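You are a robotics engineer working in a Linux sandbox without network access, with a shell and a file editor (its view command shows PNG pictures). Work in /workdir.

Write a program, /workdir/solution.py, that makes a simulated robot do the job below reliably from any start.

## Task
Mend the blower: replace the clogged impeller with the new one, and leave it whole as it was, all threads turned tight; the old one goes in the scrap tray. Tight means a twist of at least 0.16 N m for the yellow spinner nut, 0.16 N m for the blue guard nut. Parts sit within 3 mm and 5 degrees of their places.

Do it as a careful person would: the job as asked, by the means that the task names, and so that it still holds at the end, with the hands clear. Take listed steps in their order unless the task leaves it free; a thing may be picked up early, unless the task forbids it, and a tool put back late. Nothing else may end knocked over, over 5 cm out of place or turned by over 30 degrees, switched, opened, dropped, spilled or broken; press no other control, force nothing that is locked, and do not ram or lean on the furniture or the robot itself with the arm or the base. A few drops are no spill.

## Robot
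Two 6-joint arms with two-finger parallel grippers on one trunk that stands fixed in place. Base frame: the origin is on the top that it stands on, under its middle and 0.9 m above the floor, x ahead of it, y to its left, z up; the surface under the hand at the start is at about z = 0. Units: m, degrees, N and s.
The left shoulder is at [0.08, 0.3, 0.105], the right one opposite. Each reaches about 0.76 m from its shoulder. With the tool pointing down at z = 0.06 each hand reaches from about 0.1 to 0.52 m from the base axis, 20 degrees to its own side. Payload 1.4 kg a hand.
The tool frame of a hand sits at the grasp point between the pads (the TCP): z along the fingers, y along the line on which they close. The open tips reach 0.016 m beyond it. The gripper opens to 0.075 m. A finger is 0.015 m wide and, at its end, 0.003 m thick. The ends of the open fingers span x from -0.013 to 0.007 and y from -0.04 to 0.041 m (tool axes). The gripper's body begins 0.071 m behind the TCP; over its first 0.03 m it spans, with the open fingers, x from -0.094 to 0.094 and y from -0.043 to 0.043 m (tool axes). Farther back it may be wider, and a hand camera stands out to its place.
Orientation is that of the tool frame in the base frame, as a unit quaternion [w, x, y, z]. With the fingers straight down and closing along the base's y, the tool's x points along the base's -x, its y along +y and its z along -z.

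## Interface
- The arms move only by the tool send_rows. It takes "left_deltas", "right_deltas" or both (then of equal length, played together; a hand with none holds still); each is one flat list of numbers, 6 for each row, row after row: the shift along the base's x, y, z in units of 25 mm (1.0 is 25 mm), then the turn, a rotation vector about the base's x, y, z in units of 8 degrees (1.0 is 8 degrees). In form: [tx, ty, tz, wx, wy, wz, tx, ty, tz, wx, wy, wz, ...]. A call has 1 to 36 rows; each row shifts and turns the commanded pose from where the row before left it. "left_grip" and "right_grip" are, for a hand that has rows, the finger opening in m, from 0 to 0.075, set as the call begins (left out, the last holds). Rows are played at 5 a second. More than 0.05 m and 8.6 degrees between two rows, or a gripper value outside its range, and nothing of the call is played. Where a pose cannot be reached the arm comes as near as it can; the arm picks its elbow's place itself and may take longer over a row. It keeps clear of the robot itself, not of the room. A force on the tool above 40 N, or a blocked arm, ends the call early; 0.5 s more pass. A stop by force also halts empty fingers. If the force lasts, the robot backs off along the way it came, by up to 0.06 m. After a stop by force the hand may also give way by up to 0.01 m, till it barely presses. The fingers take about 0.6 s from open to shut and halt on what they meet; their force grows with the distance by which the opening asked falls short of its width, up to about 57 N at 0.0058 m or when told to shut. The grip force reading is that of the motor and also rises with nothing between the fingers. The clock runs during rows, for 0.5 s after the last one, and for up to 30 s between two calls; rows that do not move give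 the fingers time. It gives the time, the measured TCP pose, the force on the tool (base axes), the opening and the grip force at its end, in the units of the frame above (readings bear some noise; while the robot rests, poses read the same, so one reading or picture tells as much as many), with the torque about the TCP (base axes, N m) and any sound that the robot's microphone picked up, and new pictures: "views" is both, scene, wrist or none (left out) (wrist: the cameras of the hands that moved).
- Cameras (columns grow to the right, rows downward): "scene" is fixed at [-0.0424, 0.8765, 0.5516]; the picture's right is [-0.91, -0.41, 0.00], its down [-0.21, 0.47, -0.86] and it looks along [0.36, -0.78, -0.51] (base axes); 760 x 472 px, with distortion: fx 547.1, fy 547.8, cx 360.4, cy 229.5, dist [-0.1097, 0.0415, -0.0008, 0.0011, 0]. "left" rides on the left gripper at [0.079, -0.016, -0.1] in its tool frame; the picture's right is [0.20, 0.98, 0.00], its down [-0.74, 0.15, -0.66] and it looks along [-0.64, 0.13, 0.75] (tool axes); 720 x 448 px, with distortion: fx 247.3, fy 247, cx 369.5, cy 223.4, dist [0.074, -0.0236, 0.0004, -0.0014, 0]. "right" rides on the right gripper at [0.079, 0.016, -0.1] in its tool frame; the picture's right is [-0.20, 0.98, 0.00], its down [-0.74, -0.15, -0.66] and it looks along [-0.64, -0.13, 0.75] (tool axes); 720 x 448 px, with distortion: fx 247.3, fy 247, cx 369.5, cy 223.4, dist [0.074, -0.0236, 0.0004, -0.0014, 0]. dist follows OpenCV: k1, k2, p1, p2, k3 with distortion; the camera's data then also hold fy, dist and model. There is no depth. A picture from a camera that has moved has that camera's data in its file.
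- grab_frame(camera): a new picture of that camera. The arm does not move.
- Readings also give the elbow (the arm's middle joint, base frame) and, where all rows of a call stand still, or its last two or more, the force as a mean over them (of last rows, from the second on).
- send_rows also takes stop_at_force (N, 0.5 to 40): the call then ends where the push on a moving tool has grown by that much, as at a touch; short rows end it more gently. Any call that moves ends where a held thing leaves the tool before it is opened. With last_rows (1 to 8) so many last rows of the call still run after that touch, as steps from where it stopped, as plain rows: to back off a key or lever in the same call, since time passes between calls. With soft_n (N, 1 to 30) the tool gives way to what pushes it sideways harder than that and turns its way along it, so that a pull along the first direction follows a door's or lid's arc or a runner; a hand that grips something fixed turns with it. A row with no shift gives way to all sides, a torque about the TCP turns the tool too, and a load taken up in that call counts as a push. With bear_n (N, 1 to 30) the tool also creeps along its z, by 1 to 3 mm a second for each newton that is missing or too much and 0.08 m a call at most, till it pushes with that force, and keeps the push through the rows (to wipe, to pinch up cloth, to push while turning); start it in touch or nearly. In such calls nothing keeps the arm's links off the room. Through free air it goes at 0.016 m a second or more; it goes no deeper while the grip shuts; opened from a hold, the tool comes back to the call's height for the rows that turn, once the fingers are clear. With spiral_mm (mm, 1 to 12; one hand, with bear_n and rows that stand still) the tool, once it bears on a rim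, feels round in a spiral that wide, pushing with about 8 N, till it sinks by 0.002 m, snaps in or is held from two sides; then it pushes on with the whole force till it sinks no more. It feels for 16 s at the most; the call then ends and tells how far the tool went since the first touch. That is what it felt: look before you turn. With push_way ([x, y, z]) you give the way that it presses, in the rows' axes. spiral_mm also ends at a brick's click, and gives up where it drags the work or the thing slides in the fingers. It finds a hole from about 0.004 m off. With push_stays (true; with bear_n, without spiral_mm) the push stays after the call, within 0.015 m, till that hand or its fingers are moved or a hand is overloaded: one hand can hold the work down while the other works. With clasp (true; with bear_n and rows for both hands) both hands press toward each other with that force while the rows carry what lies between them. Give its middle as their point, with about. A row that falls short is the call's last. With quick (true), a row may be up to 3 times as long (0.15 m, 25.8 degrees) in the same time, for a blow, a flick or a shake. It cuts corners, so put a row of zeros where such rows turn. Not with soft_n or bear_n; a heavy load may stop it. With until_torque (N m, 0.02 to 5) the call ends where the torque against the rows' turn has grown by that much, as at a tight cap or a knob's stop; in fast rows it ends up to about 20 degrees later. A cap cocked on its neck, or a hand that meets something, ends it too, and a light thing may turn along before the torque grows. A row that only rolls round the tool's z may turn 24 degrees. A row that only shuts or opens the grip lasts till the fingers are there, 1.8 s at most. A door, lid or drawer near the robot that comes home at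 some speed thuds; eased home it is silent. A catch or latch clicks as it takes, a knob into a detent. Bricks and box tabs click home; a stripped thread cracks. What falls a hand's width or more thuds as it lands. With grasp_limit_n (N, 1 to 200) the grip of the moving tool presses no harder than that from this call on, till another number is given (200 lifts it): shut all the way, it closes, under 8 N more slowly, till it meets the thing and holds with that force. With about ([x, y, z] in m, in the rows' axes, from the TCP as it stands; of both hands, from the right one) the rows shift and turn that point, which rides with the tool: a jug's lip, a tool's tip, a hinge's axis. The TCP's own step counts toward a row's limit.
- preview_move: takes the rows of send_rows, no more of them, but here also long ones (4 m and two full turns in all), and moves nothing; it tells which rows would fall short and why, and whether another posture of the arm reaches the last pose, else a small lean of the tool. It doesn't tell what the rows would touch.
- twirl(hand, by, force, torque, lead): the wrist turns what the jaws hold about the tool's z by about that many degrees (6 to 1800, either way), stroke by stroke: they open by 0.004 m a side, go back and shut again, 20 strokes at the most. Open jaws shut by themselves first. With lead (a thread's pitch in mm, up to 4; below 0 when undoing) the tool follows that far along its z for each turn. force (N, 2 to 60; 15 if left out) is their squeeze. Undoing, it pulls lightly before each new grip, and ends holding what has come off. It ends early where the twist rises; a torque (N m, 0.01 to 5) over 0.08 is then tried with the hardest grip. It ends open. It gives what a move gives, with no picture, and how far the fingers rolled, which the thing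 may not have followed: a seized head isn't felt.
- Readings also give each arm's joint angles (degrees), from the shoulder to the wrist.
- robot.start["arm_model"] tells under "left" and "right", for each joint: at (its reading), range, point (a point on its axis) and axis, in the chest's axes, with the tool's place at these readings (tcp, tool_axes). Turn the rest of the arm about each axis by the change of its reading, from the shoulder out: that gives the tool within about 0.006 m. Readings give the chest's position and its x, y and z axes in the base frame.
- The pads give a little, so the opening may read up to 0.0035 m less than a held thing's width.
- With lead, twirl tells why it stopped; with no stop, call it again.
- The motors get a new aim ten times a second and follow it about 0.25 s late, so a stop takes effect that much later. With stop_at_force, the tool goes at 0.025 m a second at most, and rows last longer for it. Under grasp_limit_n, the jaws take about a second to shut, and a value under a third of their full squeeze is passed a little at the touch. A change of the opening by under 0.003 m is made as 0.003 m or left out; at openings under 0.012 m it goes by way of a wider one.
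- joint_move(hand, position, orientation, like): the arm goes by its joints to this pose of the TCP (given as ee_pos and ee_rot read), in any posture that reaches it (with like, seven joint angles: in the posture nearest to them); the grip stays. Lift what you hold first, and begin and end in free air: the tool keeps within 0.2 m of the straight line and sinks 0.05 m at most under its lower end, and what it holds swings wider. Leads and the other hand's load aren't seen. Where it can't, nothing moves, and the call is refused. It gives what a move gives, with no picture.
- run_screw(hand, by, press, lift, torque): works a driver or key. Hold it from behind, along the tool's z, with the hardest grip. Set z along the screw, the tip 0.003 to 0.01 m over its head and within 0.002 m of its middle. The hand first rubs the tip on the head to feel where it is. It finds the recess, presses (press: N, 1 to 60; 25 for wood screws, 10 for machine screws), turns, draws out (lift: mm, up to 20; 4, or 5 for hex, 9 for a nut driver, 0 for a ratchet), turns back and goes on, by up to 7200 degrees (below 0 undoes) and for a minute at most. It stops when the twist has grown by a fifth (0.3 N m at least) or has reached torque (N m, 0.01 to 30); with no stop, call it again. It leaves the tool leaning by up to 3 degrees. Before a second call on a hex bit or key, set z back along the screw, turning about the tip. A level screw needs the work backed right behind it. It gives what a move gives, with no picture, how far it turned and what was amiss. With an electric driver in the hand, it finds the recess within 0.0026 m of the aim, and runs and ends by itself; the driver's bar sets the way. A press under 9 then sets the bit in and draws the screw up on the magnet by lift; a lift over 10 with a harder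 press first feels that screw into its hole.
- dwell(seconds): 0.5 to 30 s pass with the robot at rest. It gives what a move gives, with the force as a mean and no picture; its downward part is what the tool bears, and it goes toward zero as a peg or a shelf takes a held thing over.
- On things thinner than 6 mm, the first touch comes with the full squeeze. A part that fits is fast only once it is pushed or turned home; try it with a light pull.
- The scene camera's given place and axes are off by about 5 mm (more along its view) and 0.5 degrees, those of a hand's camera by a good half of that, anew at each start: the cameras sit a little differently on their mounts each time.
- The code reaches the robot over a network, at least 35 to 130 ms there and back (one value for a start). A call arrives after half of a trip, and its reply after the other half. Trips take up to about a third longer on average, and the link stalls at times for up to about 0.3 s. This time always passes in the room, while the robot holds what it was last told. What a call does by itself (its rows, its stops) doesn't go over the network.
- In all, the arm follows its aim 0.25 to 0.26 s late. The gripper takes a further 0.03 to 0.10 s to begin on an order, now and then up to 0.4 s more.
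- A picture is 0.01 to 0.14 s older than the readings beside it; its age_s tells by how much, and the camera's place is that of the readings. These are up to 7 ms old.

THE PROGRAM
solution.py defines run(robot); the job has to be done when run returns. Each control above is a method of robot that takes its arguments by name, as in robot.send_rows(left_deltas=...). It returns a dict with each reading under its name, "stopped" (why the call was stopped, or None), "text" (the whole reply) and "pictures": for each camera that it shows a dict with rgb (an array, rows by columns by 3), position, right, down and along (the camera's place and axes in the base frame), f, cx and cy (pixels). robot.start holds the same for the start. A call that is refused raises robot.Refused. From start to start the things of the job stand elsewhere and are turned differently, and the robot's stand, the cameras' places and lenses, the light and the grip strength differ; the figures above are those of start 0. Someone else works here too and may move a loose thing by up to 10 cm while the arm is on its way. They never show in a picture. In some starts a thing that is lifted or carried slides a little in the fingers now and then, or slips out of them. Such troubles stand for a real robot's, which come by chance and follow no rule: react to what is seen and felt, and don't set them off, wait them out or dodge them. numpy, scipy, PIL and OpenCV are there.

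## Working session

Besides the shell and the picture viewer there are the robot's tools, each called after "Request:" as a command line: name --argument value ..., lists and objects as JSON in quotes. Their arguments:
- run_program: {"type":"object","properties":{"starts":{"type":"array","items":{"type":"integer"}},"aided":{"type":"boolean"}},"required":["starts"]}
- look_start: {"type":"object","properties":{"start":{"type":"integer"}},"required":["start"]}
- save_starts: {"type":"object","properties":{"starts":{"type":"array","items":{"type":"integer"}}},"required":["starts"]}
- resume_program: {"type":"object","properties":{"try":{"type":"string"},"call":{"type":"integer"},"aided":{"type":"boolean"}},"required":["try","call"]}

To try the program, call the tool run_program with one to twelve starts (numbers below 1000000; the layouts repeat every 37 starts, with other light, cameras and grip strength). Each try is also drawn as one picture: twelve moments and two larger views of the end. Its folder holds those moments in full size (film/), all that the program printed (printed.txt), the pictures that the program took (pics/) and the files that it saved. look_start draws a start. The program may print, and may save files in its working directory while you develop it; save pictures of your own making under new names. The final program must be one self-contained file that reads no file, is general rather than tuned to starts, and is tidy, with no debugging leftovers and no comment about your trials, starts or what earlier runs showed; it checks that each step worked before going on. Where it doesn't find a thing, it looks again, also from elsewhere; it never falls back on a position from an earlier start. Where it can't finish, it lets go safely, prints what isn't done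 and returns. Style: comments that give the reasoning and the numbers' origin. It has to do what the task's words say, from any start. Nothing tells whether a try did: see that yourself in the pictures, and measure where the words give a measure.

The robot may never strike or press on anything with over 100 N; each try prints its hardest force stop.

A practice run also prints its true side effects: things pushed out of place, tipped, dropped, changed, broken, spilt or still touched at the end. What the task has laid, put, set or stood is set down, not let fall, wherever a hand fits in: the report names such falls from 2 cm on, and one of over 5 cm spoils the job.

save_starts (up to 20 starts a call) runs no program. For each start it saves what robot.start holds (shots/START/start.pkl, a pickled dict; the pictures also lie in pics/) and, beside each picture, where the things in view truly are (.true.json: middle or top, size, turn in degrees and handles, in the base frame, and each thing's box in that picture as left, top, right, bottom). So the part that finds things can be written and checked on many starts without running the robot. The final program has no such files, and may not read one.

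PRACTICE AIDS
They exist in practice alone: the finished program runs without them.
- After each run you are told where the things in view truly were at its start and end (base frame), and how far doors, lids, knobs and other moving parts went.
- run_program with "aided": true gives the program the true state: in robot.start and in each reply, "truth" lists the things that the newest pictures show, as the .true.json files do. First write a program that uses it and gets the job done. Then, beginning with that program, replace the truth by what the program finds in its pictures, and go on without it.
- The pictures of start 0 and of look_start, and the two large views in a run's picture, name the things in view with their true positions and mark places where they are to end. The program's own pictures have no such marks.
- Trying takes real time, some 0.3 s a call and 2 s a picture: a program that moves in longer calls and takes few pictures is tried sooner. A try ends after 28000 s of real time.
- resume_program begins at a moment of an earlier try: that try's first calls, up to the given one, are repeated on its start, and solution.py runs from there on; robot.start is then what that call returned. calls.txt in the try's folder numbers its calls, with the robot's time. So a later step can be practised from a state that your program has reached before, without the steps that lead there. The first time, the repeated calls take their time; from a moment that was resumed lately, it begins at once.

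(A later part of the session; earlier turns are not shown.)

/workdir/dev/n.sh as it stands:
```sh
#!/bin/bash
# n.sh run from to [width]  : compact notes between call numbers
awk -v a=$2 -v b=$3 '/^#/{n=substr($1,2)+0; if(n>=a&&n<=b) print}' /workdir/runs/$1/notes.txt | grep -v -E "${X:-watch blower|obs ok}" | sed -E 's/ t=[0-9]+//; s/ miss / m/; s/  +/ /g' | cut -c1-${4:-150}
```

```bash
cd /workdir/dev; X='watch blower|settle' ./n.sh 034_start108 383 422 170 | sed -E 's/ m\[[^]]*\]//; s/Mz [-0-9.]+//' | head -60
```

```text
#383 lift<pick r [262.1 43.9 36.4] y100 l5 F [-0.3 0.3 -1.3]  w24.1 P 
#383 held share 0.89 n 24 [-2.9 -0.2 -1.2 0.1 -0.5 -0.0] to seat [75.1 104.3 -97.4 0.0 -0.8 -170.7] tilt 0.5 
#384 travel<line_up r [261.6 43.9 200.2] y99 l19 F [-0.6 -2.0 -2.6]  w24.1 
#385 travel<line_up r [190.8 -60.8 199.5] y147 l14 F [1.0 2.0 1.5]  w24.1 
#386 travel<line_up r [191.2 -60.9 167.8] y146 l8 F [-1.1 -0.2 0.9]  w24.1 
#388 observe<watch r [188.4 -60.3 164.6] y147 l8 F [0.9 0.8 0.7]  w24.1 P 
#388 obs ok share 0.68 n 104 [-0.2 0.3 -0.3 0.1 -0.2 -0.1] [187.0 -155.9 -89.6 0.0]
#388 held share 1.00 n 27 [-3.3 0.0 -1.6 -0.0 -0.7 0.0] to seat [0.4 0.1 30.9 4.8 3.0 -123.3] tilt 4.6 
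#389 travel<line_up r [188.2 -58.7 146.6] y147 l5 F [1.2 -1.1 0.7]  w24.1 
#391 observe<watch r [187.7 -60.7 146.0] y147 l6 F [0.2 1.4 0.7]  w24.1 P 
#391 obs ok share 0.76 n 111 [-1.0 -0.3 -0.1 0.1 -0.1 0.3] [187.2 -156.4 -89.9 0.0]
#391 held share 0.93 n 25 [-2.8 0.0 -1.7 -0.0 -0.6 0.0] to seat [-1.3 -1.0 12.5 -0.0 -0.2 -123.5] tilt 0.1 
#392 travel<line_up r [188.8 -60.2 144.5] y146 l6 F [-0.5 1.8 1.3]  w24.1 
#393 observe<watch r [188.1 -61.2 144.2] y147 l6 F [0.4 1.2 0.6]  w24.1 P 
#393 obs ok share 0.73 n 106 [-0.3 0.1 -0.3 0.1 -0.2 0.0] [187.3 -156.7 -89.9 0.0]
#393 held share 0.93 n 25 [-2.9 0.0 -1.7 -0.0 -0.5 0.0] to seat [-1.1 -1.2 10.6 -0.1 -0.3 -123.6] tilt 0.2 
#394 travel<line_up r [188.9 -60.4 144.5] y146 l6 F [0.8 -0.1 0.1]  w24.1 
#395 observe<watch r [188.2 -61.4 144.0] y147 l6 F [0.3 1.0 0.6]  w24.1 P 
#395 obs ok share 0.75 n 109 [-0.2 -0.0 -0.2 0.1 -0.2 0.0] [187.4 -156.9 -89.9 0.0]
#395 held share 0.93 n 25 [-2.9 0.0 -1.8 -0.0 -0.6 0.0] to seat [-1.1 -1.2 10.5 -0.1 -0.4 -123.6] tilt 0.3 
#396 line_up<start_thread r [189.2 -60.5 142.8] y146 l6 F [0.8 2.5 0.7]  w24.1 
#397 lower<start_thread r [189.1 -61.0 141.0] y146 l6 F [-0.2 1.6 -0.5]  w24.1 
#398 lower<start_thread r [188.8 -61.0 139.8] y146 l6 F [-0.7 0.7 0.8]  w24.1 
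#399 lower<start_thread r [189.1 -61.2 139.5] y146 l6 F [1.1 2.3 6.4]  w24.1 
#400 lower<start_thread r [189.3 -61.2 139.4] y146 l6 F [-0.6 1.0 9.1]  w24.1 
#401 observe<watch r [188.6 -62.0 138.9] y146 l6 F [-0.8 0.9 8.9]  w24.1 P 
#401 obs ok share 0.73 n 103 [0.0 -0.1 0.1 0.1 -0.1 0.1] [187.5 -156.8 -90.0 0.0]
#401 held share 0.96 n 26 [-3.1 0.0 -1.6 -0.0 -0.6 -0.0] to seat [-1.1 -1.8 5.3 -0.0 -0.2 -123.6] tilt 0.2 
#402 stroke<start_thread r [188.5 -62.0 139.5] y105 l6 F [-2.7 -1.6 1.1]  w24.1 
#403 stroke<start_thread r [184.9 -57.1 138.9] y-27 l5 F [1.0 1.7 2.7]  w24.1 P 
#404 is_free<start_thread r [185.5 -57.7 141.4] y-27 l5 F [-0.2 -0.3 -0.5]  w24.1 P 
#405 is_free<start_thread r [185.6 -58.0 143.1] y-27 l5 F [-1.2 -1.1 -0.7]  w24.1 P 
#405 is_free True rise 5.52
#406 travel<line_up r [186.4 -59.4 199.3] y-27 l14 F [-1.0 -0.9 -0.4]  w24.1 
#407 travel<line_up r [190.2 -61.8 200.0] y146 l14 F [0.7 2.3 2.0]  w24.1 
#408 travel<line_up r [191.1 -62.2 166.9] y147 l8 F [0.6 1.2 1.3]  w24.1 
#410 observe<watch r [189.4 -60.7 164.5] y146 l8 F [-0.1 -1.0 -0.5]  w24.1 P 
#410 obs ok share 0.69 n 103 [0.6 0.2 -0.2 0.1 -0.2 -0.3] [187.6 -156.5 -89.8 0.0]
#410 held share 1.00 n 27 [-1.0 0.1 -0.2 -0.0 -0.4 0.0] to seat [0.6 0.2 30.7 5.0 2.7 -124.0] tilt 4.6 
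#411 travel<line_up r [189.6 -59.6 147.2] y146 l6 F [-1.5 -0.4 -2.1]  w24.1 
#412 observe<watch r [189.1 -60.3 146.5] y146 l6 F [-0.6 -0.7 -0.7]  w24.1 P 
#412 obs ok share 0.74 n 107 [-0.8 -0.4 -0.2 0.1 -0.1 0.2] [187.9 -157.0 -90.0 0.0]
#412 held share 0.89 n 25 [-0.5 0.0 -0.1 0.0 -0.2 0.0] to seat [-0.9 0.1 12.9 -0.2 0.1 -124.1] tilt 0.2 
#413 line_up<start_thread r [189.7 -60.4 142.8] y146 l6 F [0.4 1.5 0.5]  w24.1 
#414 lower<start_thread r [189.5 -60.4 141.6] y146 l6 F [0.1 1.0 0.7]  w24.1 
#415 lower<start_thread r [189.5 -60.4 139.7] y146 l6 F [-0.9 -1.2 -0.6]  w24.1 
#416 lower<start_thread r [189.3 -60.3 139.6] y146 l6 F [1.1 1.2 4.5]  w24.1 
#417 lower<start_thread r [189.4 -60.2 139.3] y146 l6 F [0.6 0.4 7.0]  w24.1 
#418 observe<watch r [189.0 -61.1 139.0] y146 l6 F [0.1 0.6 5.9]  w24.1 P 
#418 obs ok share 0.72 n 101 [0.6 0.3 -0.0 0.1 -0.1 -0.1] [187.8 -156.6 -89.8 0.0]
#418 held share 0.96 n 27 [-0.5 0.1 -0.1 0.0 -0.2 0.0] to seat [-0.7 -1.0 5.4 -0.1 0.0 -123.9] tilt 0.1 
#419 stroke<start_thread r [188.5 -62.3 139.6] y105 l6 F [-1.5 -2.6 -1.2]  w24.1 
#420 stroke<start_thread r [186.1 -57.0 139.0] y-27 l6 F [3.0 -3.6 1.1]  w23.7 P 
#421 is_free<start_thread r [185.9 -56.7 140.7] y-27 l6 F [-0.4 0.3 -0.6]  w22.9 P 
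#422 is_free<start_thread r [185.9 -57.7 142.7] y-27 l6 F [-0.5 -0.6 -0.8]  w22.9 P 
#422 is_free True rise 5.52
```

```bash
cd /workdir/dev; ls; wc -l p1_core.py p2_parts.py p3_arm.py p4_job.py; cat mk.sh
```

```text
ana.py
az.py
bak1
bak2
bak3
bak4
bak5
base.py
byaw.py
c.jpg
crop.py
dbg.py
dbg_032.py
e.py
e5.py
ears.py
ed.py
ev1.py
f.sh
fake.py
fit.py
good_dbg_030.py
gturn.pkl
gturn.py
h1.py
h_drop.py
h_one.py
h_slip.py
h_x.py
hn.pkl
hn.py
hn2.py
hn3.py
im.pkl
im.py
im2.py
kin.py
lay.py
lm.py
m.jpg
m.png
m2.jpg
maps.py
maps2.py
mk.sh
mont.py
n.sh
nd.pkl
nd.py
nd2.py
nd3.py
nd4.pkl
nd4.py
nd5.py
nog.py
nv.py
off.py
old
ortho.py
p1_core.py
p2_parts.py
p3_arm.py
p4_job.py
poses.pkl
pv.py
rep.py
rv.py
scenes0.jpg
scenes20.jpg
sh.py
sl.py
spots.py
stats.py
sub.py
t.py
t2.py
t3.py
t4.py
t5.py
t6.py
t7.py
t8.py
tab.py
tt.py
tw.py
v1.py
v10.py
v11.py
v2.py
v3.py
v4.py
v5.py
v6.py
v7.py
v8.py
v9.py
vis.py
zerr.py
   265 p1_core.py
   280 p2_parts.py
   326 p3_arm.py
  1098 p4_job.py
  1969 total
#!/bin/bash
# mk.sh [hookfile] [statefile ...]
cd /workdir/dev; cat p1_core.py p2_parts.py p3_arm.py p4_job.py dbg.py > ../solution.py
[ -n "$1" ] && [ "$1" != - ] && cat $1 >> ../solution.py
shift
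for f in "$@"; do echo "STATE.append('$(base64 -w0 $f)')" >> ../solution.py; python3 -c "import pickle;print('$f resume call',pickle.load(open('$f','rb'))[:2])"; done
python3 -m py_compile ../solution.py
```

```bash
cd /workdir/dev; cat p4_job.py | sed -n 1,420p
```

```text
# ---------------------------------------------------------------- the job

class Thing:
    def __init__(self, name, model, footprint, colour=None, symmetry=0):
        self.name, self.model, self.colour = name, model, colour
        self.footprint = np.array(footprint)    # discs (x, y, radius) that it covers
        self.symmetry = symmetry                # the least turn that leaves it looking the same; 0 if round
        self.place = None
        self.fitted = False                     # it is on the blower
        self.astray = False                     # it fell, and may lie anywhere and any way up


class Part(Thing):
    """A thing with a seat on the blower. It is gripped on its axis, `height` above its underside."""

    def __init__(self, seat, entry, height, width, *thing, **looks):
        super().__init__(*thing, **looks)
        self.seat, self.height, self.width = seat, height, width
        self.yaw = 0.               # its heading when it was last in the hand
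        self.tried = []             # grips that have failed since it fell
        self.axis = np.zeros(3)     # the way that a nut pointed when it was last tipped over by hand
        self.phantoms = []          # places at which it seemed to lie, but did not on a closer look
        self.entry = entry          # height of its underside where it meets the stud or shaft
        self.rise = 0.              # how far a nut stands above its seat, or would if it fell on its thread

    def lose(self):
        self.astray, self.fitted, self.place, self.axis = True, False, None, np.zeros(3)


def hand_points():
    """The hand's underside in the grip's frame: body, camera, wrist, and the fingers' slanted backs."""
    x, y = np.meshgrid(np.linspace(-.094, .1, 20), np.linspace(-.045, .045, 10))
    camera = [np.linspace((.1, -.03, z), (.1, .03, z), 5) for z in (-.1, -.125)]
    wrist = [circle(.045, z, 20) for z in np.arange(-.1, -.24, -.02)]
    backs = [np.linspace((-.03, side, -.02), (-.06, side, -.052), 5) for side in (-.024, .024)]
    return np.vstack([np.c_[x.ravel(), y.ravel(), np.full(x.size, -.079)], *camera, *wrist, *backs])


HAND = hand_points()
TRUNK = np.vstack([circle(.05, .06, 30), circle(.043, .11, 30), circle(.025, .3, 16) - [.02, 0, 0]])      # base, block and pole
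OPEN = .042         # leaves 8 mm beside a nut, knob or hub, and still fits into the impeller
NO_LIMIT = 200      # the grasp limit that lifts any earlier one
TRAY_FLOOR = .004
REACH = .55         # from an arm's foot, at the counter's height
THREAD = .006       # a nut comes off after six turns
TWIST = .4          # N m as read: the 0.16 asked for, twice over, and 0.05 for the wrist's friction
ROLL = 38           # the most that the hand can lean with its fingers on the counter
# Later tries at a stud go round it, in case the pictures mislead: first along the camera's view, where they are least sure.
OFFSETS = [(0, 0), (0, 0), (.0013, 0), (-.0013, 0), (0, .001), (0, -.001)]


def grasp(part, lean):
    """The grip in the part's frame."""
    return downward((0, 0, part.height), 0, lean)


def groove_grip(way):
    """The grip, in an impeller's frame, on a nut that lies `way` from its axis between the hub and the blades.

    With a lean of 4 degrees the fingers' fronts and slanted backs both pass the rim by 2 mm or more.
    """
    return level(0, 0, np.degrees(np.arctan2(way[1], way[0]))) @ downward((.025, 0, .018), 180, -4)


def pointing(nut):
    """The heading of the axis of a nut that lies on its side."""
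    return np.degrees(np.arctan2(nut[1, 2], nut[0, 2]))


def levelled(place, z):
    return level(*place[:2, 3], heading(place), z)


class Job:
    def __init__(self, robot):
        self.arms = [Arm(robot, 'left'), Arm(robot, 'right')]
        self.failures = Setback, robot.Refused
        self.survey = Survey(self.arms)
        self.bare = np.zeros(GRID.shape[:2], bool)
        # Places that come last for setting things down: behind the arms, where the hand meets the robot's
        # body or the counter ends, and later also any that has been tried before.
        self.shunned = 3. * (GRID[..., 0] < np.where(np.abs(GRID[..., 1]) < .3, .07, -.02))
        self.blower = Thing('blower', HOUSING, [(0, 0, .115), (.05, .06, .06)], symmetry=360)
        self.tray = Thing('scrap tray', TRAY, [(0, 0, .1)])
        nut, wheel = (.0135, .024), (.030, .024)
        self.blue = [Part(level(x, 0, 0, .1205), STUD_TOP, *nut, 'blue nut', NUT, [(0, 0, .013)], 'blue') for x in (-STUD, STUD)]
        self.yellow = Part(level(0, 0, 0, FLOOR + HUB), SHAFT_TOP, *nut, 'yellow nut', NUT, [(0, 0, .013)], 'yellow')
        self.guard = Part(level(0, 0, 0, RIM), STUD_TOP, .017, .026, 'guard', GUARD,
                          [(0, 0, .087), (-STUD, 0, .014), (STUD, 0, .014)], symmetry=180)
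        self.old = Part(level(0, 0, 0, FLOOR), SHAFT_TOP, *wheel, 'clogged impeller', IMPELLER, [(0, 0, .052)], 'brown')
        self.new = Part(level(0, 0, 0, FLOOR), SHAFT_TOP, *wheel, 'new impeller', IMPELLER, [(0, 0, .052)])
        self.parts = [*self.blue, self.guard, self.yellow, self.old, self.new]
        for part in self.parts:
            part.fitted = part is not self.new
        self.guard_spot = None      # kept free for the guard, which needs most room
        self.guard_yaw = None       # the way round that it came off
        self.anchor = None          # where the blower stood when the work on a nut began

    # ------------------------------------------------------------ seeing

    def seat(self, part):
        return self.survey.where(Survey.BLOWER) @ lifted(part.seat, part.rise)

    def place(self, thing):
        return self.seat(thing) if thing.fitted else thing.place

    def model(self, thing):
        if thing is not self.blower:
            return thing.model
        closed = self.guard.fitted
        shown = [p for p in self.parts if p.fitted and (p.seat[2, 3] >= RIM) == closed]
        model = np.vstack([OUTLET if closed else HOUSING] + [placed(p.model, lifted(p.seat, p.rise)) for p in shown])
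        return model[model[:, 2] > FLOOR + HUB + .001]      # a nut hides the hub

    def guesses(self, thing, z):
        """Rough places for a thing that stands at the height z."""
        pic, eye = self.arm.look(), self.arm.camera()
        if thing.model is NUT:
            found = nut_matches(pic, eye, thing.colour, z + .01)
        else:
            found = shape_matches(pic, eye, self.model(thing), z, np.arange(0, thing.symmetry + 1, 30))
        return [level(x, y, yaw, z) for x, y, yaw in found]

    def spot(self, thing):
        """Where in the present picture the thing stands, if it is there at all, and how well it shows."""
        arm, survey, model = self.arm, self.survey, self.model(thing)
        pic, eye = arm.look(), arm.camera()
        if thing is self.tray:
            *place, score = tray_match(pic, eye)
            return (level(*place), score) if score > .2 else (None, 0)
        best = None, 0
        for guess in self.guesses(thing, 0.):
            survey.expect(Survey.LOOSE, guess, .01, 8 * bool(thing.symmetry), .003)
            *_, T, S = survey.predict(arm, Survey.LOOSE)
            T, _, share, met = fit_view(pic, model, T, S, 30 if thing.symmetry else 8)
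            for _ in range(2 * bool(thing.symmetry)):       # the rings have given its middle; now try every turn
                T, _, share, met = fit_view(pic, model, best_turn(pic, model, T, thing.symmetry), spread(.005, 2), 26 * (share < .5))
            if share > .6 and met > max(best[1], len(model) / 8) and self.is_it(thing, eye @ inv(T)):
                best = eye @ inv(T), met
                if share > .75:
                    break
        return best

    def likeness(self, nut, z):
        """Tries poses of a nut that lies at the height z; if that is inside an impeller, hub and rim hide a part of it."""
        pic, eye = self.arm.look(), self.arm.camera()
        for place in self.place(self.old), self.place(self.new):
            if place is not None and z < place[2, 3] + HUB - .005:
                for body in band(.0428, .0518, .0518) + [drum(.012, HUB)]:
                    pic.hide(apply(place, body), eye, 1)
        return nut_likeness(pic, eye, nut.colour)

    def spot_astray(self, part):
        """The pose of a part that fell, a nut any way up, and how well it shows."""
        pic, eye, fits = self.arm.look(), self.arm.camera(), []
        # Counter, top, housing's floor and hub, each with the span of its distances from the shaft.
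        floors = [(0., .07, np.inf), (RIM + .004, 0, .125), (FLOOR, 0, .085), (FLOOR + HUB, 0, part.footprint[0, 2] / 2)]
        for z, near, far in floors[:2] if self.guard.fitted else floors:
            guesses = [guess for guess in self.guesses(part, z) if near <= norm(gap(guess, self.blower.place)[:2]) < far
                       and min(norm(guess[:2, 3] - arm.foot) for arm in self.arms) < REACH
                       and all(norm(gap(guess, phantom)[:3]) > .03 for phantom in part.phantoms)]
            if part.model is NUT and guesses:
                likeness = self.likeness(part, z)
                lies = [lie for guess in guesses for lie in nut_lies(guess, eye)]
                for lie in sorted(lies, key=likeness)[-6:]:
                    place, (score, shown) = climb(likeness, lie)
                    if score > .35:     # a true fit gives 0.5 to 0.9; few things lie aslant, and a collar may be hidden
                        likely = place[:3, 2] @ part.axis - abs(np.sin(np.radians(2 * tilt(place))))
                        fits.append((place, score + .08 * likely, shown))
            for guess in guesses if part.model is not NUT else []:
                place = fit_pose(pic, part.model, guess, eye, [.006, .006, .015], [10, 10, 5], 30)[0]
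                if part.symmetry:
                    place = same_way(eye @ inv(best_turn(pic, part.model, inv(place) @ eye, part.symmetry)), part.yaw)
                place, share, met = fit_pose(pic, part.model, place, eye, .002, 3)
                if share > .5 and met * share > len(part.model) / 14:
                    fits.append((place, met * share, 1))
        place, score, shown = max((fit for fit in fits if self.is_it(part, fit[0])), key=lambda fit: fit[1], default=(None, 0, 0))
        return place, score * shown ** 2

    def follow(self, part):
        """Corrects the place of a fallen part as the hand closes in; False if it is no longer there.

        A leaning hand sees a nut at a flat angle, which tells little of its distance or of how it lies.
        So the nut is only shifted across the line of sight, and only if it is in plain view.
        """
        if part.model is not NUT:
            return self.watch(part)
        likeness = self.likeness(part, apply(part.place, NUT[:, :3])[:, 2].min())
        sight = part.place[:3, 3] - self.arm.camera()[:3, 3]
        place, (score, _) = climb(likeness, part.place, sight, (2, 2, 2, 1, 1, .5, .5, .25))
        hidden = likeness(part.place)[1] < .6
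        part.place = place if score > .4 and not hidden else part.place
        return score > .1 or hidden

    def is_it(self, thing, place):
        """Tells a part from its twin: impellers by their colour, blue nuts by where the other one is."""
        if thing.model is IMPELLER:
            pic = self.arm.look()
            u = pic.project(apply(place, circle(.047, .052, 40)), self.arm.camera())
            u = u[pic.shows(u)].astype(int)
            return len(u) > 0 and (np.median(tint(pic, 'brown')[u[:, 1], u[:, 0]]) > .5) == (thing.colour == 'brown')
        twins = [self.place(p) for p in self.blue if p is not thing and thing in self.blue]
        middle = apply(place, (0, 0, .01))
        return all(twin is None or aside(apply(twin, (0, 0, .01)), middle, self.arm.camera()) > .02 for twin in twins)

    def watch(self, thing):
        """Updates a thing's place from the present picture; False if it isn't in it."""
        arm, survey, thing = self.arm, self.survey, self.blower if thing.fitted else thing
        slot = Survey.BLOWER if thing is self.blower else Survey.LOOSE
        # Away from the blower the arm's sag falsifies heights by some millimetres. A large part shows by how
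        # much; a nut is too small for that and keeps the height that was felt when it was set down.
        height = 0. if thing is self.blower else .0005 if thing.model is NUT else .003
        if thing is self.tray or thing.astray:
            place, _ = self.spot_astray(thing) if thing.astray else self.spot(thing)
            thing.place = thing.place if place is None else place
            return place is not None
        if thing.place is not None:
            if thing is self.blower:
                survey.loosen(slot, .001, .4)       # it stands loose and shifts under the work
            else:
                survey.expect(slot, thing.place, .005, 3, height)
            if survey.observe(arm, self.model(thing), slot, 20) is not None:
                thing.place = survey.where(slot)
                return True
        place, _ = self.spot(thing)
        if place is None:
            return False
        if thing.symmetry and thing.place is not None:      # one view may not tell its ends apart
            place = same_way(place, heading(thing.place))
        # A felt height is false if it was the hand that touched something, so the counter's level is tried too.
        for z in [0.] if thing.place is None else [thing.place[2, 3], 0.]:
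            survey.expect(slot, levelled(place, z), .03, 4, height)
            if survey.observe(arm, self.model(thing), slot, start=inv(place) @ arm.camera()) is not None:
                thing.place = survey.where(slot)
                return True
        if thing is self.blower and thing.place is not None:
            survey.expect(slot, thing.place, .003, 1)
        return False

    def review(self):
        """Places the blower anew in a clear view. It is so light that a nut which comes tight may turn it."""
        arm, survey, model = self.arm, self.survey, self.model(self.blower)
        arm.travel(arm.facing(arm.over(self.blower.place)), still=1, look=True)
        survey.loosen(Survey.BLOWER, .003, 5)
        *_, T, S = survey.predict(arm, Survey.BLOWER)
        best = max((fit_view(arm.look(), model, level(0, 0, a) @ T, S, 30) for a in range(-12, 13, 4)), key=lambda fit: fit[3])
        if survey.observe(arm, model, Survey.BLOWER, start=best[0]) is None:
            self.search(self.blower)
        self.blower.place = survey.where(Survey.BLOWER)

    def lookouts(self, arm):
        """Poses that between them show all that the arm can reach: bearing and turn, both counted outward."""
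        out = np.sign(arm.foot[1])
        for bearing, turn in (-20, -70), (10, 80), (65, 80), (70, -80), (-55, -35), (-20, 70), (-55, -90), (115, -80):
            p = apply(level(*arm.foot, out * bearing), (.28, 0, TRAVEL))
            yield arm.facing(p, out * turn)

    def rest(self, arm):
        arm.travel(arm.facing(apply(level(*arm.foot, 75 * np.sign(arm.foot[1])), (.26, 0, TRAVEL))))

    def use(self, arm):
        if arm is not self.arm:
            self.rest(self.arm)
            self.arm = arm

    def search(self, thing):
        """Looks for a thing: round the hand, round the blower, then from all round, with the other arm as well."""
        first = self.arm
        near = [first.pose()] + [self.blower.place] * (self.blower.place is not None)
        views = [(first, first.facing(first.over(T), turn)) for T in near for turn in (0, 80, -80)]
        views += [(arm, T) for arm in sorted(self.arms, key=lambda a: a is not first) for T in self.lookouts(arm)]
        for arm, T in views:
            self.use(arm)
            arm.travel(T, grip=None if arm.load else OPEN, still=1, look=True)
            if self.watch(thing):
                return self.use(first)
        self.use(first)
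        raise Setback(f'the {thing.name} is nowhere to be seen')

    def see_held(self):
        """Measures how the part lies in the fingers; it may have slid since the last look."""
        arm = self.arm
        pic, model, eye = arm.look(past_load=False), arm.load.model, inv(GRIP) @ arm.lens()
        # The pads fix it across their faces. Along them it is known as well as the aim was, unless its
        # weight has made it slide down or pivot.
        held, share, met = fit_pose(pic, model, arm.gripped, eye, [.002, .0006, .002], [.8, 1.5, 1])
        for search in (10, 30) if share < .62 else ():
            slid, *fit = fit_pose(pic, model, arm.gripped, eye, [.002, .0006, .005], [.8, 6, 1], search)
            if fit[0] > .62 and fit[1] > 1.25 * met:
                arm.gripped, held, (share, met) = slid, slid, fit
        if share > .55:
            arm.held = held

    def is_seated(self, part, place):
        """Whether a part that is seen at `place` is on its shaft or studs."""
        seat = self.seat(part)
        off, askew = gap(place, seat)[:3], abs(wrap(heading(place) - heading(seat), 180)) * bool(part.symmetry)
        if part.model is NUT:       # its distance from the camera is only roughly known
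            return tilt(place) < 8 and abs(off[2]) < .012 and aside(seat[:3, 3], place[:3, 3], self.arm.camera()) < .005
        if part is self.guard and ears_show(self.arm.look(), inv(seat) @ self.arm.camera()) < -12:
            return False
        return max(tilt(place), askew) < 8 and norm(off[:2]) < .004 and abs(off[2]) < .005

    def is_scrapped(self, part):
        """Whether it is the old impeller and stands in the tray, which has 0.025 m to spare on each side of it."""
        if part is not self.old or part.place is None:
            return False
        return np.abs((inv(self.tray.place) @ part.place)[:2, 3]).max() < .035 and part.place[2, 3] < .015

    # ------------------------------------------------------------ planning

    def things(self, but=None):
        return [t for t in [self.blower, self.tray, *self.parts] if t is not but and self.place(t) is not None]

    def room(self, P, but):
        """How near the points P come to any known thing or to the robot, all taken as solid down to the counter."""
        tops = [apply(self.place(t), top_points(t.model)) for t in self.things(but)]
        tops = np.vstack(tops + [TRUNK] + [circle(.05, .2, 30) + [*arm.foot, 0] for arm in self.arms])
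        return np.hypot(cdist(P[:, :2], tops[:, :2]), (P[:, 2:] - tops[:, 2]).clip(0)).min()

    def can(self, T, headroom=.02, clearance=.012):
        """Whether the hand can be at T, and above it, without touching anything."""
        arm, P = self.arm, apply(T, HAND)
        return (arm.solve(T, 4.) is not None and arm.solve(lifted(T, headroom)) is not None
                and P[:, 2].min() > .011 and self.room(P, arm.load) > clearance)

    def yaws(self, place, hold, headroom=.02, clearance=.012):
        """The yaws, handiest first, at which the hand can hold a part at `place`; `hold` is the grip in its frame."""
        ahead = self.arm.chain.bearing(place[:3, 3]) - heading(hold)
        for turn in 0, 20, -20, 40, -40, 60, -60, 80, -80, 100, -100:
            if self.can(turned(place, ahead + turn) @ hold, headroom, clearance):
                yield ahead + turn

    def leans(self, part, *places):
        """The leans at which the part can be held at each of the places, which come with the headroom needed."""
        for lean in range(5, 41, 5):
            if all(next(self.yaws(place, grasp(part, lean), headroom), None) is not None for place, headroom in places):
                yield lean

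    def sweep(self, nut, hold):
        """The yaws between which the hand can swing round a nut, up to the end of its thread."""
        place = self.survey.where(Survey.BLOWER) @ lifted(nut.seat, .01)
        ahead, ends = self.arm.chain.bearing(place[:3, 3]) - heading(hold), []
        for way in -6, 6:
            yaw, q = ahead, self.arm.solve(turned(place, ahead) @ hold, 4.)
            while q is not None and abs(yaw - ahead) < 130:
                q = self.arm.solve(turned(place, yaw + way) @ hold, 4., q)
                yaw += way * (q is not None)
            ends.append(yaw)
        return ends

    def nut_lean(self, nut):
        """The least lean that gives long strokes; far from the shoulder an upright hand has none."""
        return max(range(0, 26, 5), key=lambda lean: min(np.ptp(self.sweep(nut, grasp(nut, lean - 3))), 190) - .5 * lean)

    def free_spots(self, part, *holds):
        """Places on the bare counter at which a part can be held in each of these ways, the handiest first."""
        covered = np.zeros(self.bare.shape, np.uint8)
        taken = [(t.footprint, self.place(t)) for t in self.things(part)]
        taken.append(([(0, 0, .06)] + [(*arm.foot, .06) for arm in self.arms], np.eye(4)))
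        if self.guard_spot is not None and self.guard.fitted and part is not self.guard:
            taken.append((self.guard.footprint, self.guard_spot))
        for discs, place in taken:
            for x, y, r in discs:
                cv2.circle(covered, cell(apply(place, (x, y, 0))), int(r / CELL) + 2, 1, -1)
        room = depth(self.bare & (covered == 0))
        spare = room - part.footprint[0, 2] - (.025 if part.model is NUT else 0)        # room for the fingers
        reach = np.linalg.norm(GRID - self.arm.foot, axis=2)
        cost = np.linalg.norm(GRID - self.blower.place[:2, 3], axis=2) + 2 * np.abs(reach - .3) - 20 * spare.clip(None, .015)
        # The hand juts out beyond what it holds: keep it from any large patch that may be some tall thing.
        berth = depth(depth(~self.bare & (covered == 0)) < .025) - .025
        outer = (GRID + .06 * (GRID - self.arm.foot) / reach[..., None] - GRID[0, 0]) / CELL
        cost += 6 * (.07 - cv2.remap(berth, outer.astype(np.float32), None, cv2.INTER_NEAREST)).clip(0, .05)
        cost = np.where((spare > -.004) & (reach > .2) & (reach < .45), cost + .3 * self.shunned, np.inf)[::3, ::3]
        spots = GRID[::3, ::3].reshape(-1, 2)[np.argsort(cost, axis=None)[:min(300, np.isfinite(cost).sum())]]
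        for clearance in .03, .015:     # more than a grip needs, as the next one may be at another lean
            for spot in (level(*p) for p in spots):
                for place in (turned(spot, yaw) for yaw in self.yaws(spot, holds[0], .02, clearance)):
                    if (all(room[cell(apply(place, (x, y, 0)))[::-1]] > r - .004 for x, y, r in part.footprint[1:])
                            and all(self.can(place @ hold) for hold in holds[1:])):
                        yield place
                        break

    # ------------------------------------------------------------ handling

    def approach(self, part, choose):
        """Brings the open fingers round a part, by sight. choose(place) gives the pose to grip it in."""
        arm = self.arm
        for _ in range(5):
            if self.place(part) is None:
                self.search(part)
            for height in .06, .022:        # the last look is late, as the part may be moved meanwhile
                before = self.place(part)
                arm.travel(arm.eased(lifted(choose(before), height)), grip=OPEN, still=1, look=True)
                if not self.watch(part):
                    self.search(part)
                    break
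                now = self.place(part)
                if norm(gap(now, before)[:3]) > .012:
                    break
            else:
                T = choose(now)
                if norm(gap(T, arm.pose())[3:]) > 15:
                    arm.travel(arm.eased(lifted(T, .04)))
                if arm.line(T, step=.012):
                    return arm.settle()
                break
        part.astray = not part.fitted       # so it will be moved to a better place first
        raise Setback(f'the {part.name} could not be approached')

    def holding(self, part):
        """Notes that the shut fingers have the part."""
        arm, place = self.arm, self.place(part)
        held = inv(arm.pose()) @ (place if part.symmetry or part.astray else turned(place, heading(arm.pose())))
        if abs(arm.width - (.015 if abs(held[1, 2]) > .7 else part.width)) > .005:      # 0.015: a nut by its faces
            part.lose()
            arm.send([], grip=OPEN, still=1)
```

```bash
cd /workdir/dev; cat p4_job.py | sed -n 420,800p
```

```text
            arm.send([], grip=OPEN, still=1)
            raise Setback(f'the fingers missed the {part.name}')
        held[1, 3] -= apply(held, (0, 0, .008))[1]      # the fingers centre it
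        arm.load, arm.span, arm.gripped, arm.held = part, arm.width, held, held

    def grip_for(self, part, lean, suits=lambda T: True):
        """A function that gives, for the place of an upright part, the handiest grip at this lean."""
        def choose(place):
            for yaw in self.yaws(place, grasp(part, lean)) if lean is not None else []:
                if suits(turned(place, yaw) @ grasp(part, lean)):
                    return turned(place, yaw) @ grasp(part, lean)
            part.astray = not part.fitted
            raise Setback(f'there is no way to grip the {part.name}')

        return choose

    def pick(self, part):
        self.arm.send([], grip=0., still=1)
        self.holding(part)
        self.lift(part)

    def take(self, part, *how):
        """Picks an upright part up, unless the hand has it already."""
        if self.arm.load is not part:
            self.approach(part, self.grip_for(part, *how))
            self.pick(part)

    def lift(self, part):
        """Draws the gripped part straight up until it is clear of the studs or the shaft."""
        arm = self.arm
        T, up = arm.pose(arm.aim), .025
        if self.place(part)[2, 3] > FLOOR / 2:
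            for z in np.arange(.01, part.entry - part.seat[2, 3] + .01, .01):
                arm.line(arm.eased(lifted(T, z), 0.), step=.006, still=1)
                if arm.force[2] < -10:      # the blower weighs about 13 N and would come along
                    arm.line(T)
                    self.let_go()
                    raise Setback(f'the {part.name} does not come off')
            up = max(STUD_TOP + .008 - self.place(part)[2, 3], .02)
        part.fitted, part.place = False, None
        arm.line(arm.eased(lifted(T, up)), step=.015, still=1, look=True)
        self.see_held()

    def lower(self, bottom, step=.0015):
        """Lowers the held part, plumb, until it meets something or its origin is at `bottom`; True if it met."""
        arm = self.arm
        T, drift = arm.pose(arm.aim), np.zeros(6)
        while (arm.pose() @ arm.held)[2, 3] > bottom:
            T, before = lifted(T, -step), arm.pose()[2, 3]
            if not arm.line(nudge(T, drift), still=1):
                return True
            # Joint friction alone reads as up to some 5 N, but then the hand still follows.
            stalled = before - arm.pose()[2, 3] < .6 * step
            if arm.force[2] > (6.5 if stalled else 10) or arm.pose()[2, 3] - T[2, 3] > .008:
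                return True
            drift = np.clip(drift + .4 * gap(T, arm.pose()) * [1, 1, 0, 1, 1, 1], *np.outer([-1, 1], [.002] * 3 + [1.] * 3))
        return False

    def let_go(self):
        """Takes the pressure off, opens and rises out of the way."""
        arm = self.arm
        arm.load = None
        arm.catch_up()
        T = arm.pose(arm.aim)
        T[2, 3] = arm.pose()[2, 3]
        arm.line(T)
        arm.send([], grip=OPEN, still=1)
        arm.line(arm.eased(lifted(T, .02), 0.), step=.015)
        arm.line(arm.eased(lifted(T, .06)), still=1, look=True)

    def put_down(self, part, place, floor=0.):
        """Sets the held part down at `place`, on a surface at the height `floor`."""
        arm = self.arm
        arm.line(arm.eased(lifted(place, .01) @ inv(arm.held)), step=.015, stop_at_force=15)
        met = self.lower(place[2, 3] - .015, .002)
        reached = arm.pose() @ arm.held
        # Far from where the arm's errors were learnt, heights are off by up to 0.016 m.
        if not met or apply(reached, np.vstack(solids(part.model)))[:, 2].min() > floor + .018:
            self.bare[np.linalg.norm(GRID - place[:2, 3], axis=2) < .02] = False
            raise Setback(f'the {part.name} did not come to rest where it should')
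        part.place = reached if part.astray else levelled(reached, reached[2, 3] + .0005)      # the joints give a little
        self.let_go()

    def free_spot(self, part, *holds):
        """Brings the held part over a free place and makes sure that nothing has been put there."""
        arm = self.arm
        for tries_left in 2, 1, 0:
            place = next(self.free_spots(part, *holds), None)
            if place is None:
                break
            distance = np.linalg.norm(GRID - place[:2, 3], axis=2)
            self.shunned += distance < .05
            arm.travel(arm.raised(place @ holds[0]), still=1, look=True)
            bare, seen = bare_counter(arm.look(), arm.camera())
            under = distance < part.footprint[0, 2] + .01
            if (under & seen & ~bare).sum() < .4 * under.sum() or not tries_left:
                return place
            self.bare &= ~(under & seen & ~bare)
        raise Setback(f'there is no room on the counter for the {part.name}')

    def park(self, part, *holds):
        arm = self.arm
        place = self.free_spot(part, inv(arm.held), *holds)
        arm.travel(arm.eased(lifted(place, .04) @ inv(arm.held)), still=1, look=True)
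        self.see_held()
        part.astray, part.axis = False, np.zeros(3)
        self.put_down(part, place)
        self.watch(part)

    def line_up(self, part, yaw, offset):
        """Brings the held part to just above its stud or shaft, by sight."""
        arm = self.arm

        def goal(height):
            seat = self.survey.where(Survey.BLOWER) @ part.seat
            shift = apply(level(0, 0, yaw(seat) + heading(inv(arm.held))), (*offset, 0))
            return level(*seat[:2, 3] + shift[:2], yaw(seat), part.entry + height)

        for height in .025, .006, .004, .004:
            T = goal(height) @ inv(arm.held)
            arm.travel(arm.eased(T) if height > .01 else T)
            arm.settle(.002 if height > .01 else .001, 2)
            seen = self.watch(self.blower)
            self.see_held()
            miss = gap(arm.pose() @ arm.held, goal(height))
            if not seen:
                self.search(self.blower)
            if not seen or norm(miss[:2]) > .015:
                raise Setback('the blower is not where it was')
            if height < .01 and norm(miss[:2]) + np.radians(abs(miss[5])) * STUD * bool(part.symmetry) < .0012:
                break
        arm.line(goal(.0025) @ inv(arm.held))

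    def slide_on(self, part, yaw):
        """Lowers the held guard or impeller over its studs or shaft."""
        arm, seat = self.arm, part.seat[2, 3]
        for offset in OFFSETS:
            self.line_up(part, yaw, offset)
            met = self.lower(part.entry - .005) or self.lower(seat + .007, .005) or self.lower(seat - .008)
            self.see_held()
            if met and (arm.pose() @ arm.held)[2, 3] < seat + .003:
                part.fitted = True
                self.let_go()
                self.watch(self.blower)
                place, share, _ = fit_pose(arm.look(), part.model, self.seat(part), arm.camera(), .002, 2)
                if share > .5 and self.is_seated(part, place):
                    return
                part.lose()
                raise Setback(f'the {part.name} is not seen on its seat')
            arm.line(lifted(arm.pose(), part.entry + .004 - (arm.pose() @ arm.held)[2, 3]), step=.006)
        self.park(part)     # to grip it anew
        raise Setback(f'the {part.name} does not go on')

    # ------------------------------------------------------------ parts that fell

    def any_grip(self, part):
        """A pose and an opening with which to grip a part however it lies, and however near to other things."""
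        arm, place, grips = self.arm, part.place, []
        ahead, upright = arm.chain.bearing(place[:3, 3]), tilt(place) < 45
        on_side = 45 <= tilt(place) <= 135
        middle = apply(place, (0, 0, .01))
        middle[2] = apply(place, NUT[:, :3])[:, 2].min() + .0125        # leaning fingertips reach 0.011 m below the grip
        for yaw in np.arange(0, 360, 15) + (pointing(place) if on_side else ahead):
            for lean in np.linspace(-ROLL, ROLL, 9):
                T = turned(place, yaw) @ grasp(part, lean) if upright else downward(middle, yaw, lean)
                # Best are fingers along its axis, as they have the least way to turn it upright, then a handy
                # yaw and a steep view. A nut on its side can be turned up only if it is gripped across its wheel.
                cost = tilt(inv(place) @ T @ FLIP) + .1 * abs(wrap(yaw - ahead)) + (.1 * lean if not upright else abs(lean - 5))
                askew = abs(wrap(yaw - pointing(place), 180)) * on_side
                cost += 2 * askew if askew < 20 else 150 - askew
                grips.append((cost + 60 * sum(norm(gap(T, tried)[3:]) < 25 for tried in part.tried), T))
        grips.sort(key=lambda grip: grip[0])
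        for opening, clearance, shifts in (OPEN, .003, [0]), (.034, .002, [0, -.004, .004]):
            tips = arm.tips(opening)
            for T in (T @ level(shift, 0) for _, T in grips for shift in shifts):
                if self.room(apply(T, tips), part) > clearance and self.can(T, .02, 4 * clearance):
                    return T, opening
        raise Setback(f'there is no way to grip the {part.name}')

    def creep(self, T, part):
        """Lowers the open fingers toward a part that may lie next to anything, stopping at a touch.

        A stop makes the hand give way, so this is not for the last 6 mm, where the tips may well meet the floor.
        """
        self.arm.line(self.arm.eased(T, 0.), step=.006, stop_at_force=12, still=1)
        if self.arm.pose()[2, 3] > T[2, 3] + .006:
            raise Setback(f'the fingers met something on the way to the {part.name}')

    def pick_up(self, part):
        """Grips a part that fell, unless it has gone."""
        arm = self.arm
        T, opening = self.any_grip(part)
        part.tried.append(T)
        arm.travel(arm.eased(lifted(T, .06)), grip=opening, still=1, look=True)
        for height, lower in (.06, .022), (.022, .006):
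            before = part.place
            if not self.follow(part) or norm(gap(part.place, before)[:3]) > .02:
                part.place = None
                return
            T = frame(gap(part.place, before)[:3]) @ T
            arm.line(arm.eased(lifted(T, height), 0.))
            arm.settle(tries=1)
            self.creep(lifted(T, lower), part)
        arm.line(arm.eased(T, 0.), step=.004)
        arm.send([], grip=0., still=1)
        if 45 <= tilt(part.place) <= 135:       # the pads have turned it square to themselves, by its faces if they are close
            askew = wrap(pointing(part.place) - heading(arm.pose()) + 90 * (arm.width < .02), 180)
            part.place = nudge(part.place @ level(0, 0, 0, .01), [0, 0, 0, 0, 0, -askew]) @ level(0, 0, 0, -.01)
        self.holding(part)
        part.tried = []
        self.lift(part)

    def holder(self, part):
        """The impeller into which a nut has fallen, if any."""
        for wheel in (self.old, self.new) if part.model is NUT else ():
            if self.place(wheel) is not None:
                off = gap(part.place, self.place(wheel))
                if norm(off[:2]) < .045 and off[2] < HUB - .005:
                    return wheel
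        return None

    def bring_out(self, nut, wheel):
        """Sets an impeller on the counter, turned so that the hand can get at the nut that fell into it."""
        arm, lean = self.arm, next(self.leans(wheel, (self.place(wheel), .05)), None)
        self.approach(wheel, self.grip_for(wheel, lean, lambda T: abs(apply(inv(T), nut.place[:3, 3])[1]) < .018))
        inside, nut.place = inv(turned(self.place(wheel), heading(arm.pose()))) @ nut.place, None
        self.pick(wheel)
        self.park(wheel, groove_grip(inside[:2, 3]))

    def way_to(self, nut, wheel):
        """Which way from an impeller's axis a nut lies in it. Hub and rim hide much, so three views are summed up."""
        arm, ring, votes = self.arm, circle(.027, .014, 72)[1:], np.zeros(72)
        for T in self.close_views(wheel.place):
            arm.travel(T, grip=OPEN, still=1, look=True)
            if self.watch(wheel):
                pic = arm.look()
                u = pic.project(ring + wheel.place[:3, 3], arm.camera())
                x, y = u[pic.shows(u)].astype(int).T
                votes[pic.shows(u)] += tint(pic, nut.colour)[y, x]
        if votes.sum() < 3:         # one clear view gives about 10
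            raise Setback(f'the {nut.name} is not seen in the {wheel.name}')
        near = cdist(ring, ring) < .018
        return (votes * near[(near @ votes).argmax()]) @ ring

    def fish_out(self, nut, wheel):
        """Moves a nut from inside an impeller to the open counter, where it can be seen how it lies."""
        arm, hold = self.arm, groove_grip(gap(nut.place, self.place(wheel)))

        def grip(back=0.):      # along the leaning fingers the tips enter well clear of the rim
            return frame(wheel.place[:3, 3]) @ hold @ frame((0, 0, -back))

        if wheel.fitted or not self.can(grip(), .02, .005):
            self.bring_out(nut, wheel)
        nut.place = None
        hold = groove_grip(self.way_to(nut, wheel))
        for back in .08, .055, .055:
            arm.travel(arm.eased(grip(back), 0.), grip=.034)
            arm.settle(tries=2)
            self.watch(wheel)
        self.creep(grip(.006), nut)
        arm.line(grip(), step=.004)
        # The pads flank the hub too, which is a little narrower than the nut: squeeze hard only above it.
        arm.send([], grip=0., still=8, grasp_limit_n=4)
        arm.line(grip(.015), step=.006)
        arm.line(arm.eased(lifted(grip(.015), .04), 0.), step=.01)
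        arm.send([], grip=0., still=2, grasp_limit_n=NO_LIMIT)
        nut.place = arm.pose() @ inv(hold) @ level(*1.1 * hold[:2, 3], 0, .003)
        self.holding(nut)
        self.park(nut)
        nut.astray = True

    def roll(self, nut):
        """Sets a held nut down as nearly upright as the hand can lean: from its head on its side, from there on its foot."""
        arm = self.arm

        def tipped(lean):
            return downward((0, 0, 0), 0, lean) @ arm.held

        for inward in 32, 24, 12:       # the wrist allows less lean inward than outward
            lean = min(range(-inward, ROLL + 1, 2), key=lambda lean: tilt(tipped(lean)) + .3 * abs(lean))
            height = max(-apply(tipped(lean), NUT[:, :3])[:, 2].min(), .0125)
            hold, next_hold = downward((0, 0, height), 0, lean), downward((0, 0, .0125), 0, -min(lean, inward))
            spot = next(self.free_spots(nut, hold, next_hold), None)
            if spot is not None and self.shunned[cell(spot[:3, 3])[::-1]] < 3:       # it may roll on from there
                break
        self.put_down(nut, self.free_spot(nut, hold, next_hold) @ hold @ arm.held)
        nut.axis = nut.place[:3, 2]

    def close_views(self, place):
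        """Poses that show a place from near by and from up to three sides."""
        arm, views = self.arm, []
        for turn in 0, 80, -80:
            with suppress(Setback):     # at the end of the arm's swing one side is out of reach
                for height in .08, .12, TRAVEL:
                    T = arm.facing(np.r_[arm.over(place)[:2], min(place[2, 3] + height, TRAVEL + .02)], turn)
                    x, y, z = apply(inv(T @ inv(GRIP) @ arm.lens()), place[:3, 3])
                    in_view = abs(x) < z and -.7 * z < y < .1 * z       # lower in the picture come the fingers
                    if in_view and self.can(T, 0.) and self.room(apply(T, arm.tips(OPEN)), None) > .012:
                        break
                views.append(T)
        return views

    def inspect(self, part):
        """Takes a close look at a fallen part, and more from other sides unless it is seen clearly."""
        place, best = part.place, (None, 0)
        for T in self.close_views(place):
            self.arm.travel(T, grip=OPEN, still=1, look=True)
            if place[2, 3] > FLOOR / 2:
                self.watch(self.blower)
            best = max(best, self.spot_astray(part), key=lambda fit: fit[1])
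            if best[1] > .6:
                break
        part.place = best[0]
        if part.place is None:
            part.phantoms.append(place)

    def retrieve(self, part):
        """Finds a part that fell and puts it upright on a free place, unless it fell where it belongs."""
        arm, part.phantoms = self.arm, []
        if arm.load not in (None, part):
            self.park(arm.load)
        for _ in range(8):
            if arm.load is not part:
                if part.place is None:
                    self.search(part)
                self.inspect(part)
                if part.place is None:
                    continue
                if self.is_seated(part, part.place):
                    part.astray, part.fitted = False, True
                    if part.model is NUT:       # there is no telling how well it is on its thread
                        self.take_off(part)
                    return
                if self.is_scrapped(part):
                    part.astray, part.place = False, levelled(part.place, TRAY_FLOOR)
                    return
                if self.holder(part):
                    self.fish_out(part, self.holder(part))
                else:
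                    self.pick_up(part)
            if arm.load is part:
                if part.model is not NUT or tilt(arm.held @ FLIP) < ROLL - 5:
                    return self.park(part)
                self.roll(part)
        raise Setback(f'the {part.name} cannot be put upright')

    # ------------------------------------------------------------ nuts

    def yaw(self, T, hold):
        """The yaw of a hand pose on the scale of sweep()."""
        ahead = self.arm.chain.bearing(T[:3, 3]) - heading(hold)
        return ahead + wrap(heading(T @ inv(hold)) - ahead)

    def axle(self, nut):
        """What the hand swings round. Each grip drags the blower a little: aim 0.5 mm back toward where it stood."""
        place = self.seat(nut)
        back = (self.anchor @ nut.seat)[:2, 3] - place[:2, 3]
        return frame((*back * min(.25, .0005 / (norm(back) + 1e-9)), 0)) @ place

    def stroke(self, nut, hold, end, shut=True, rate=22., **options):
        """Swings the hand round the nut's axis to the yaw `end`; a shut hand follows the thread's pitch."""
        arm, place, climb = self.arm, self.axle(nut), shut * PITCH / 360
        arm.bias = np.zeros(6)      # the friction that it made up for now pulls the other way
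        arm.catch_up()
        start, angles = self.yaw(arm.pose(arm.aim), hold), [arm.aim]
        for yaw in np.linspace(start, end, int(np.ceil(abs(end - start) / rate)) + 1)[1:]:
            angles.append(arm.solve(lifted(turned(place, yaw), climb * (yaw - start)) @ hold, -8., angles[-1]))
            if angles[-1] is None:
                raise Setback(f'the hand cannot swing round the {nut.name}')
        done = arm.send(angles[1:], grip=0. if shut else OPEN, quick=bool(rate > 7), **options)
        nut.rise += climb * (self.yaw(arm.pose(), hold) - start)
        return done

    def regrip(self, nut, hold, end):
        """Opens, swings back and centres on the nut again."""
        arm = self.arm
        arm.load = None
        self.stroke(nut, hold, end, shut=False, wait=2, look=True)
        # Rows add up with a small creep; in free air the hand shows where the command has really got to.
        arm.sent = frame(.3 * gap(arm.tcp, arm.sent)[:3]) @ arm.sent
        self.watch(self.blower)
```

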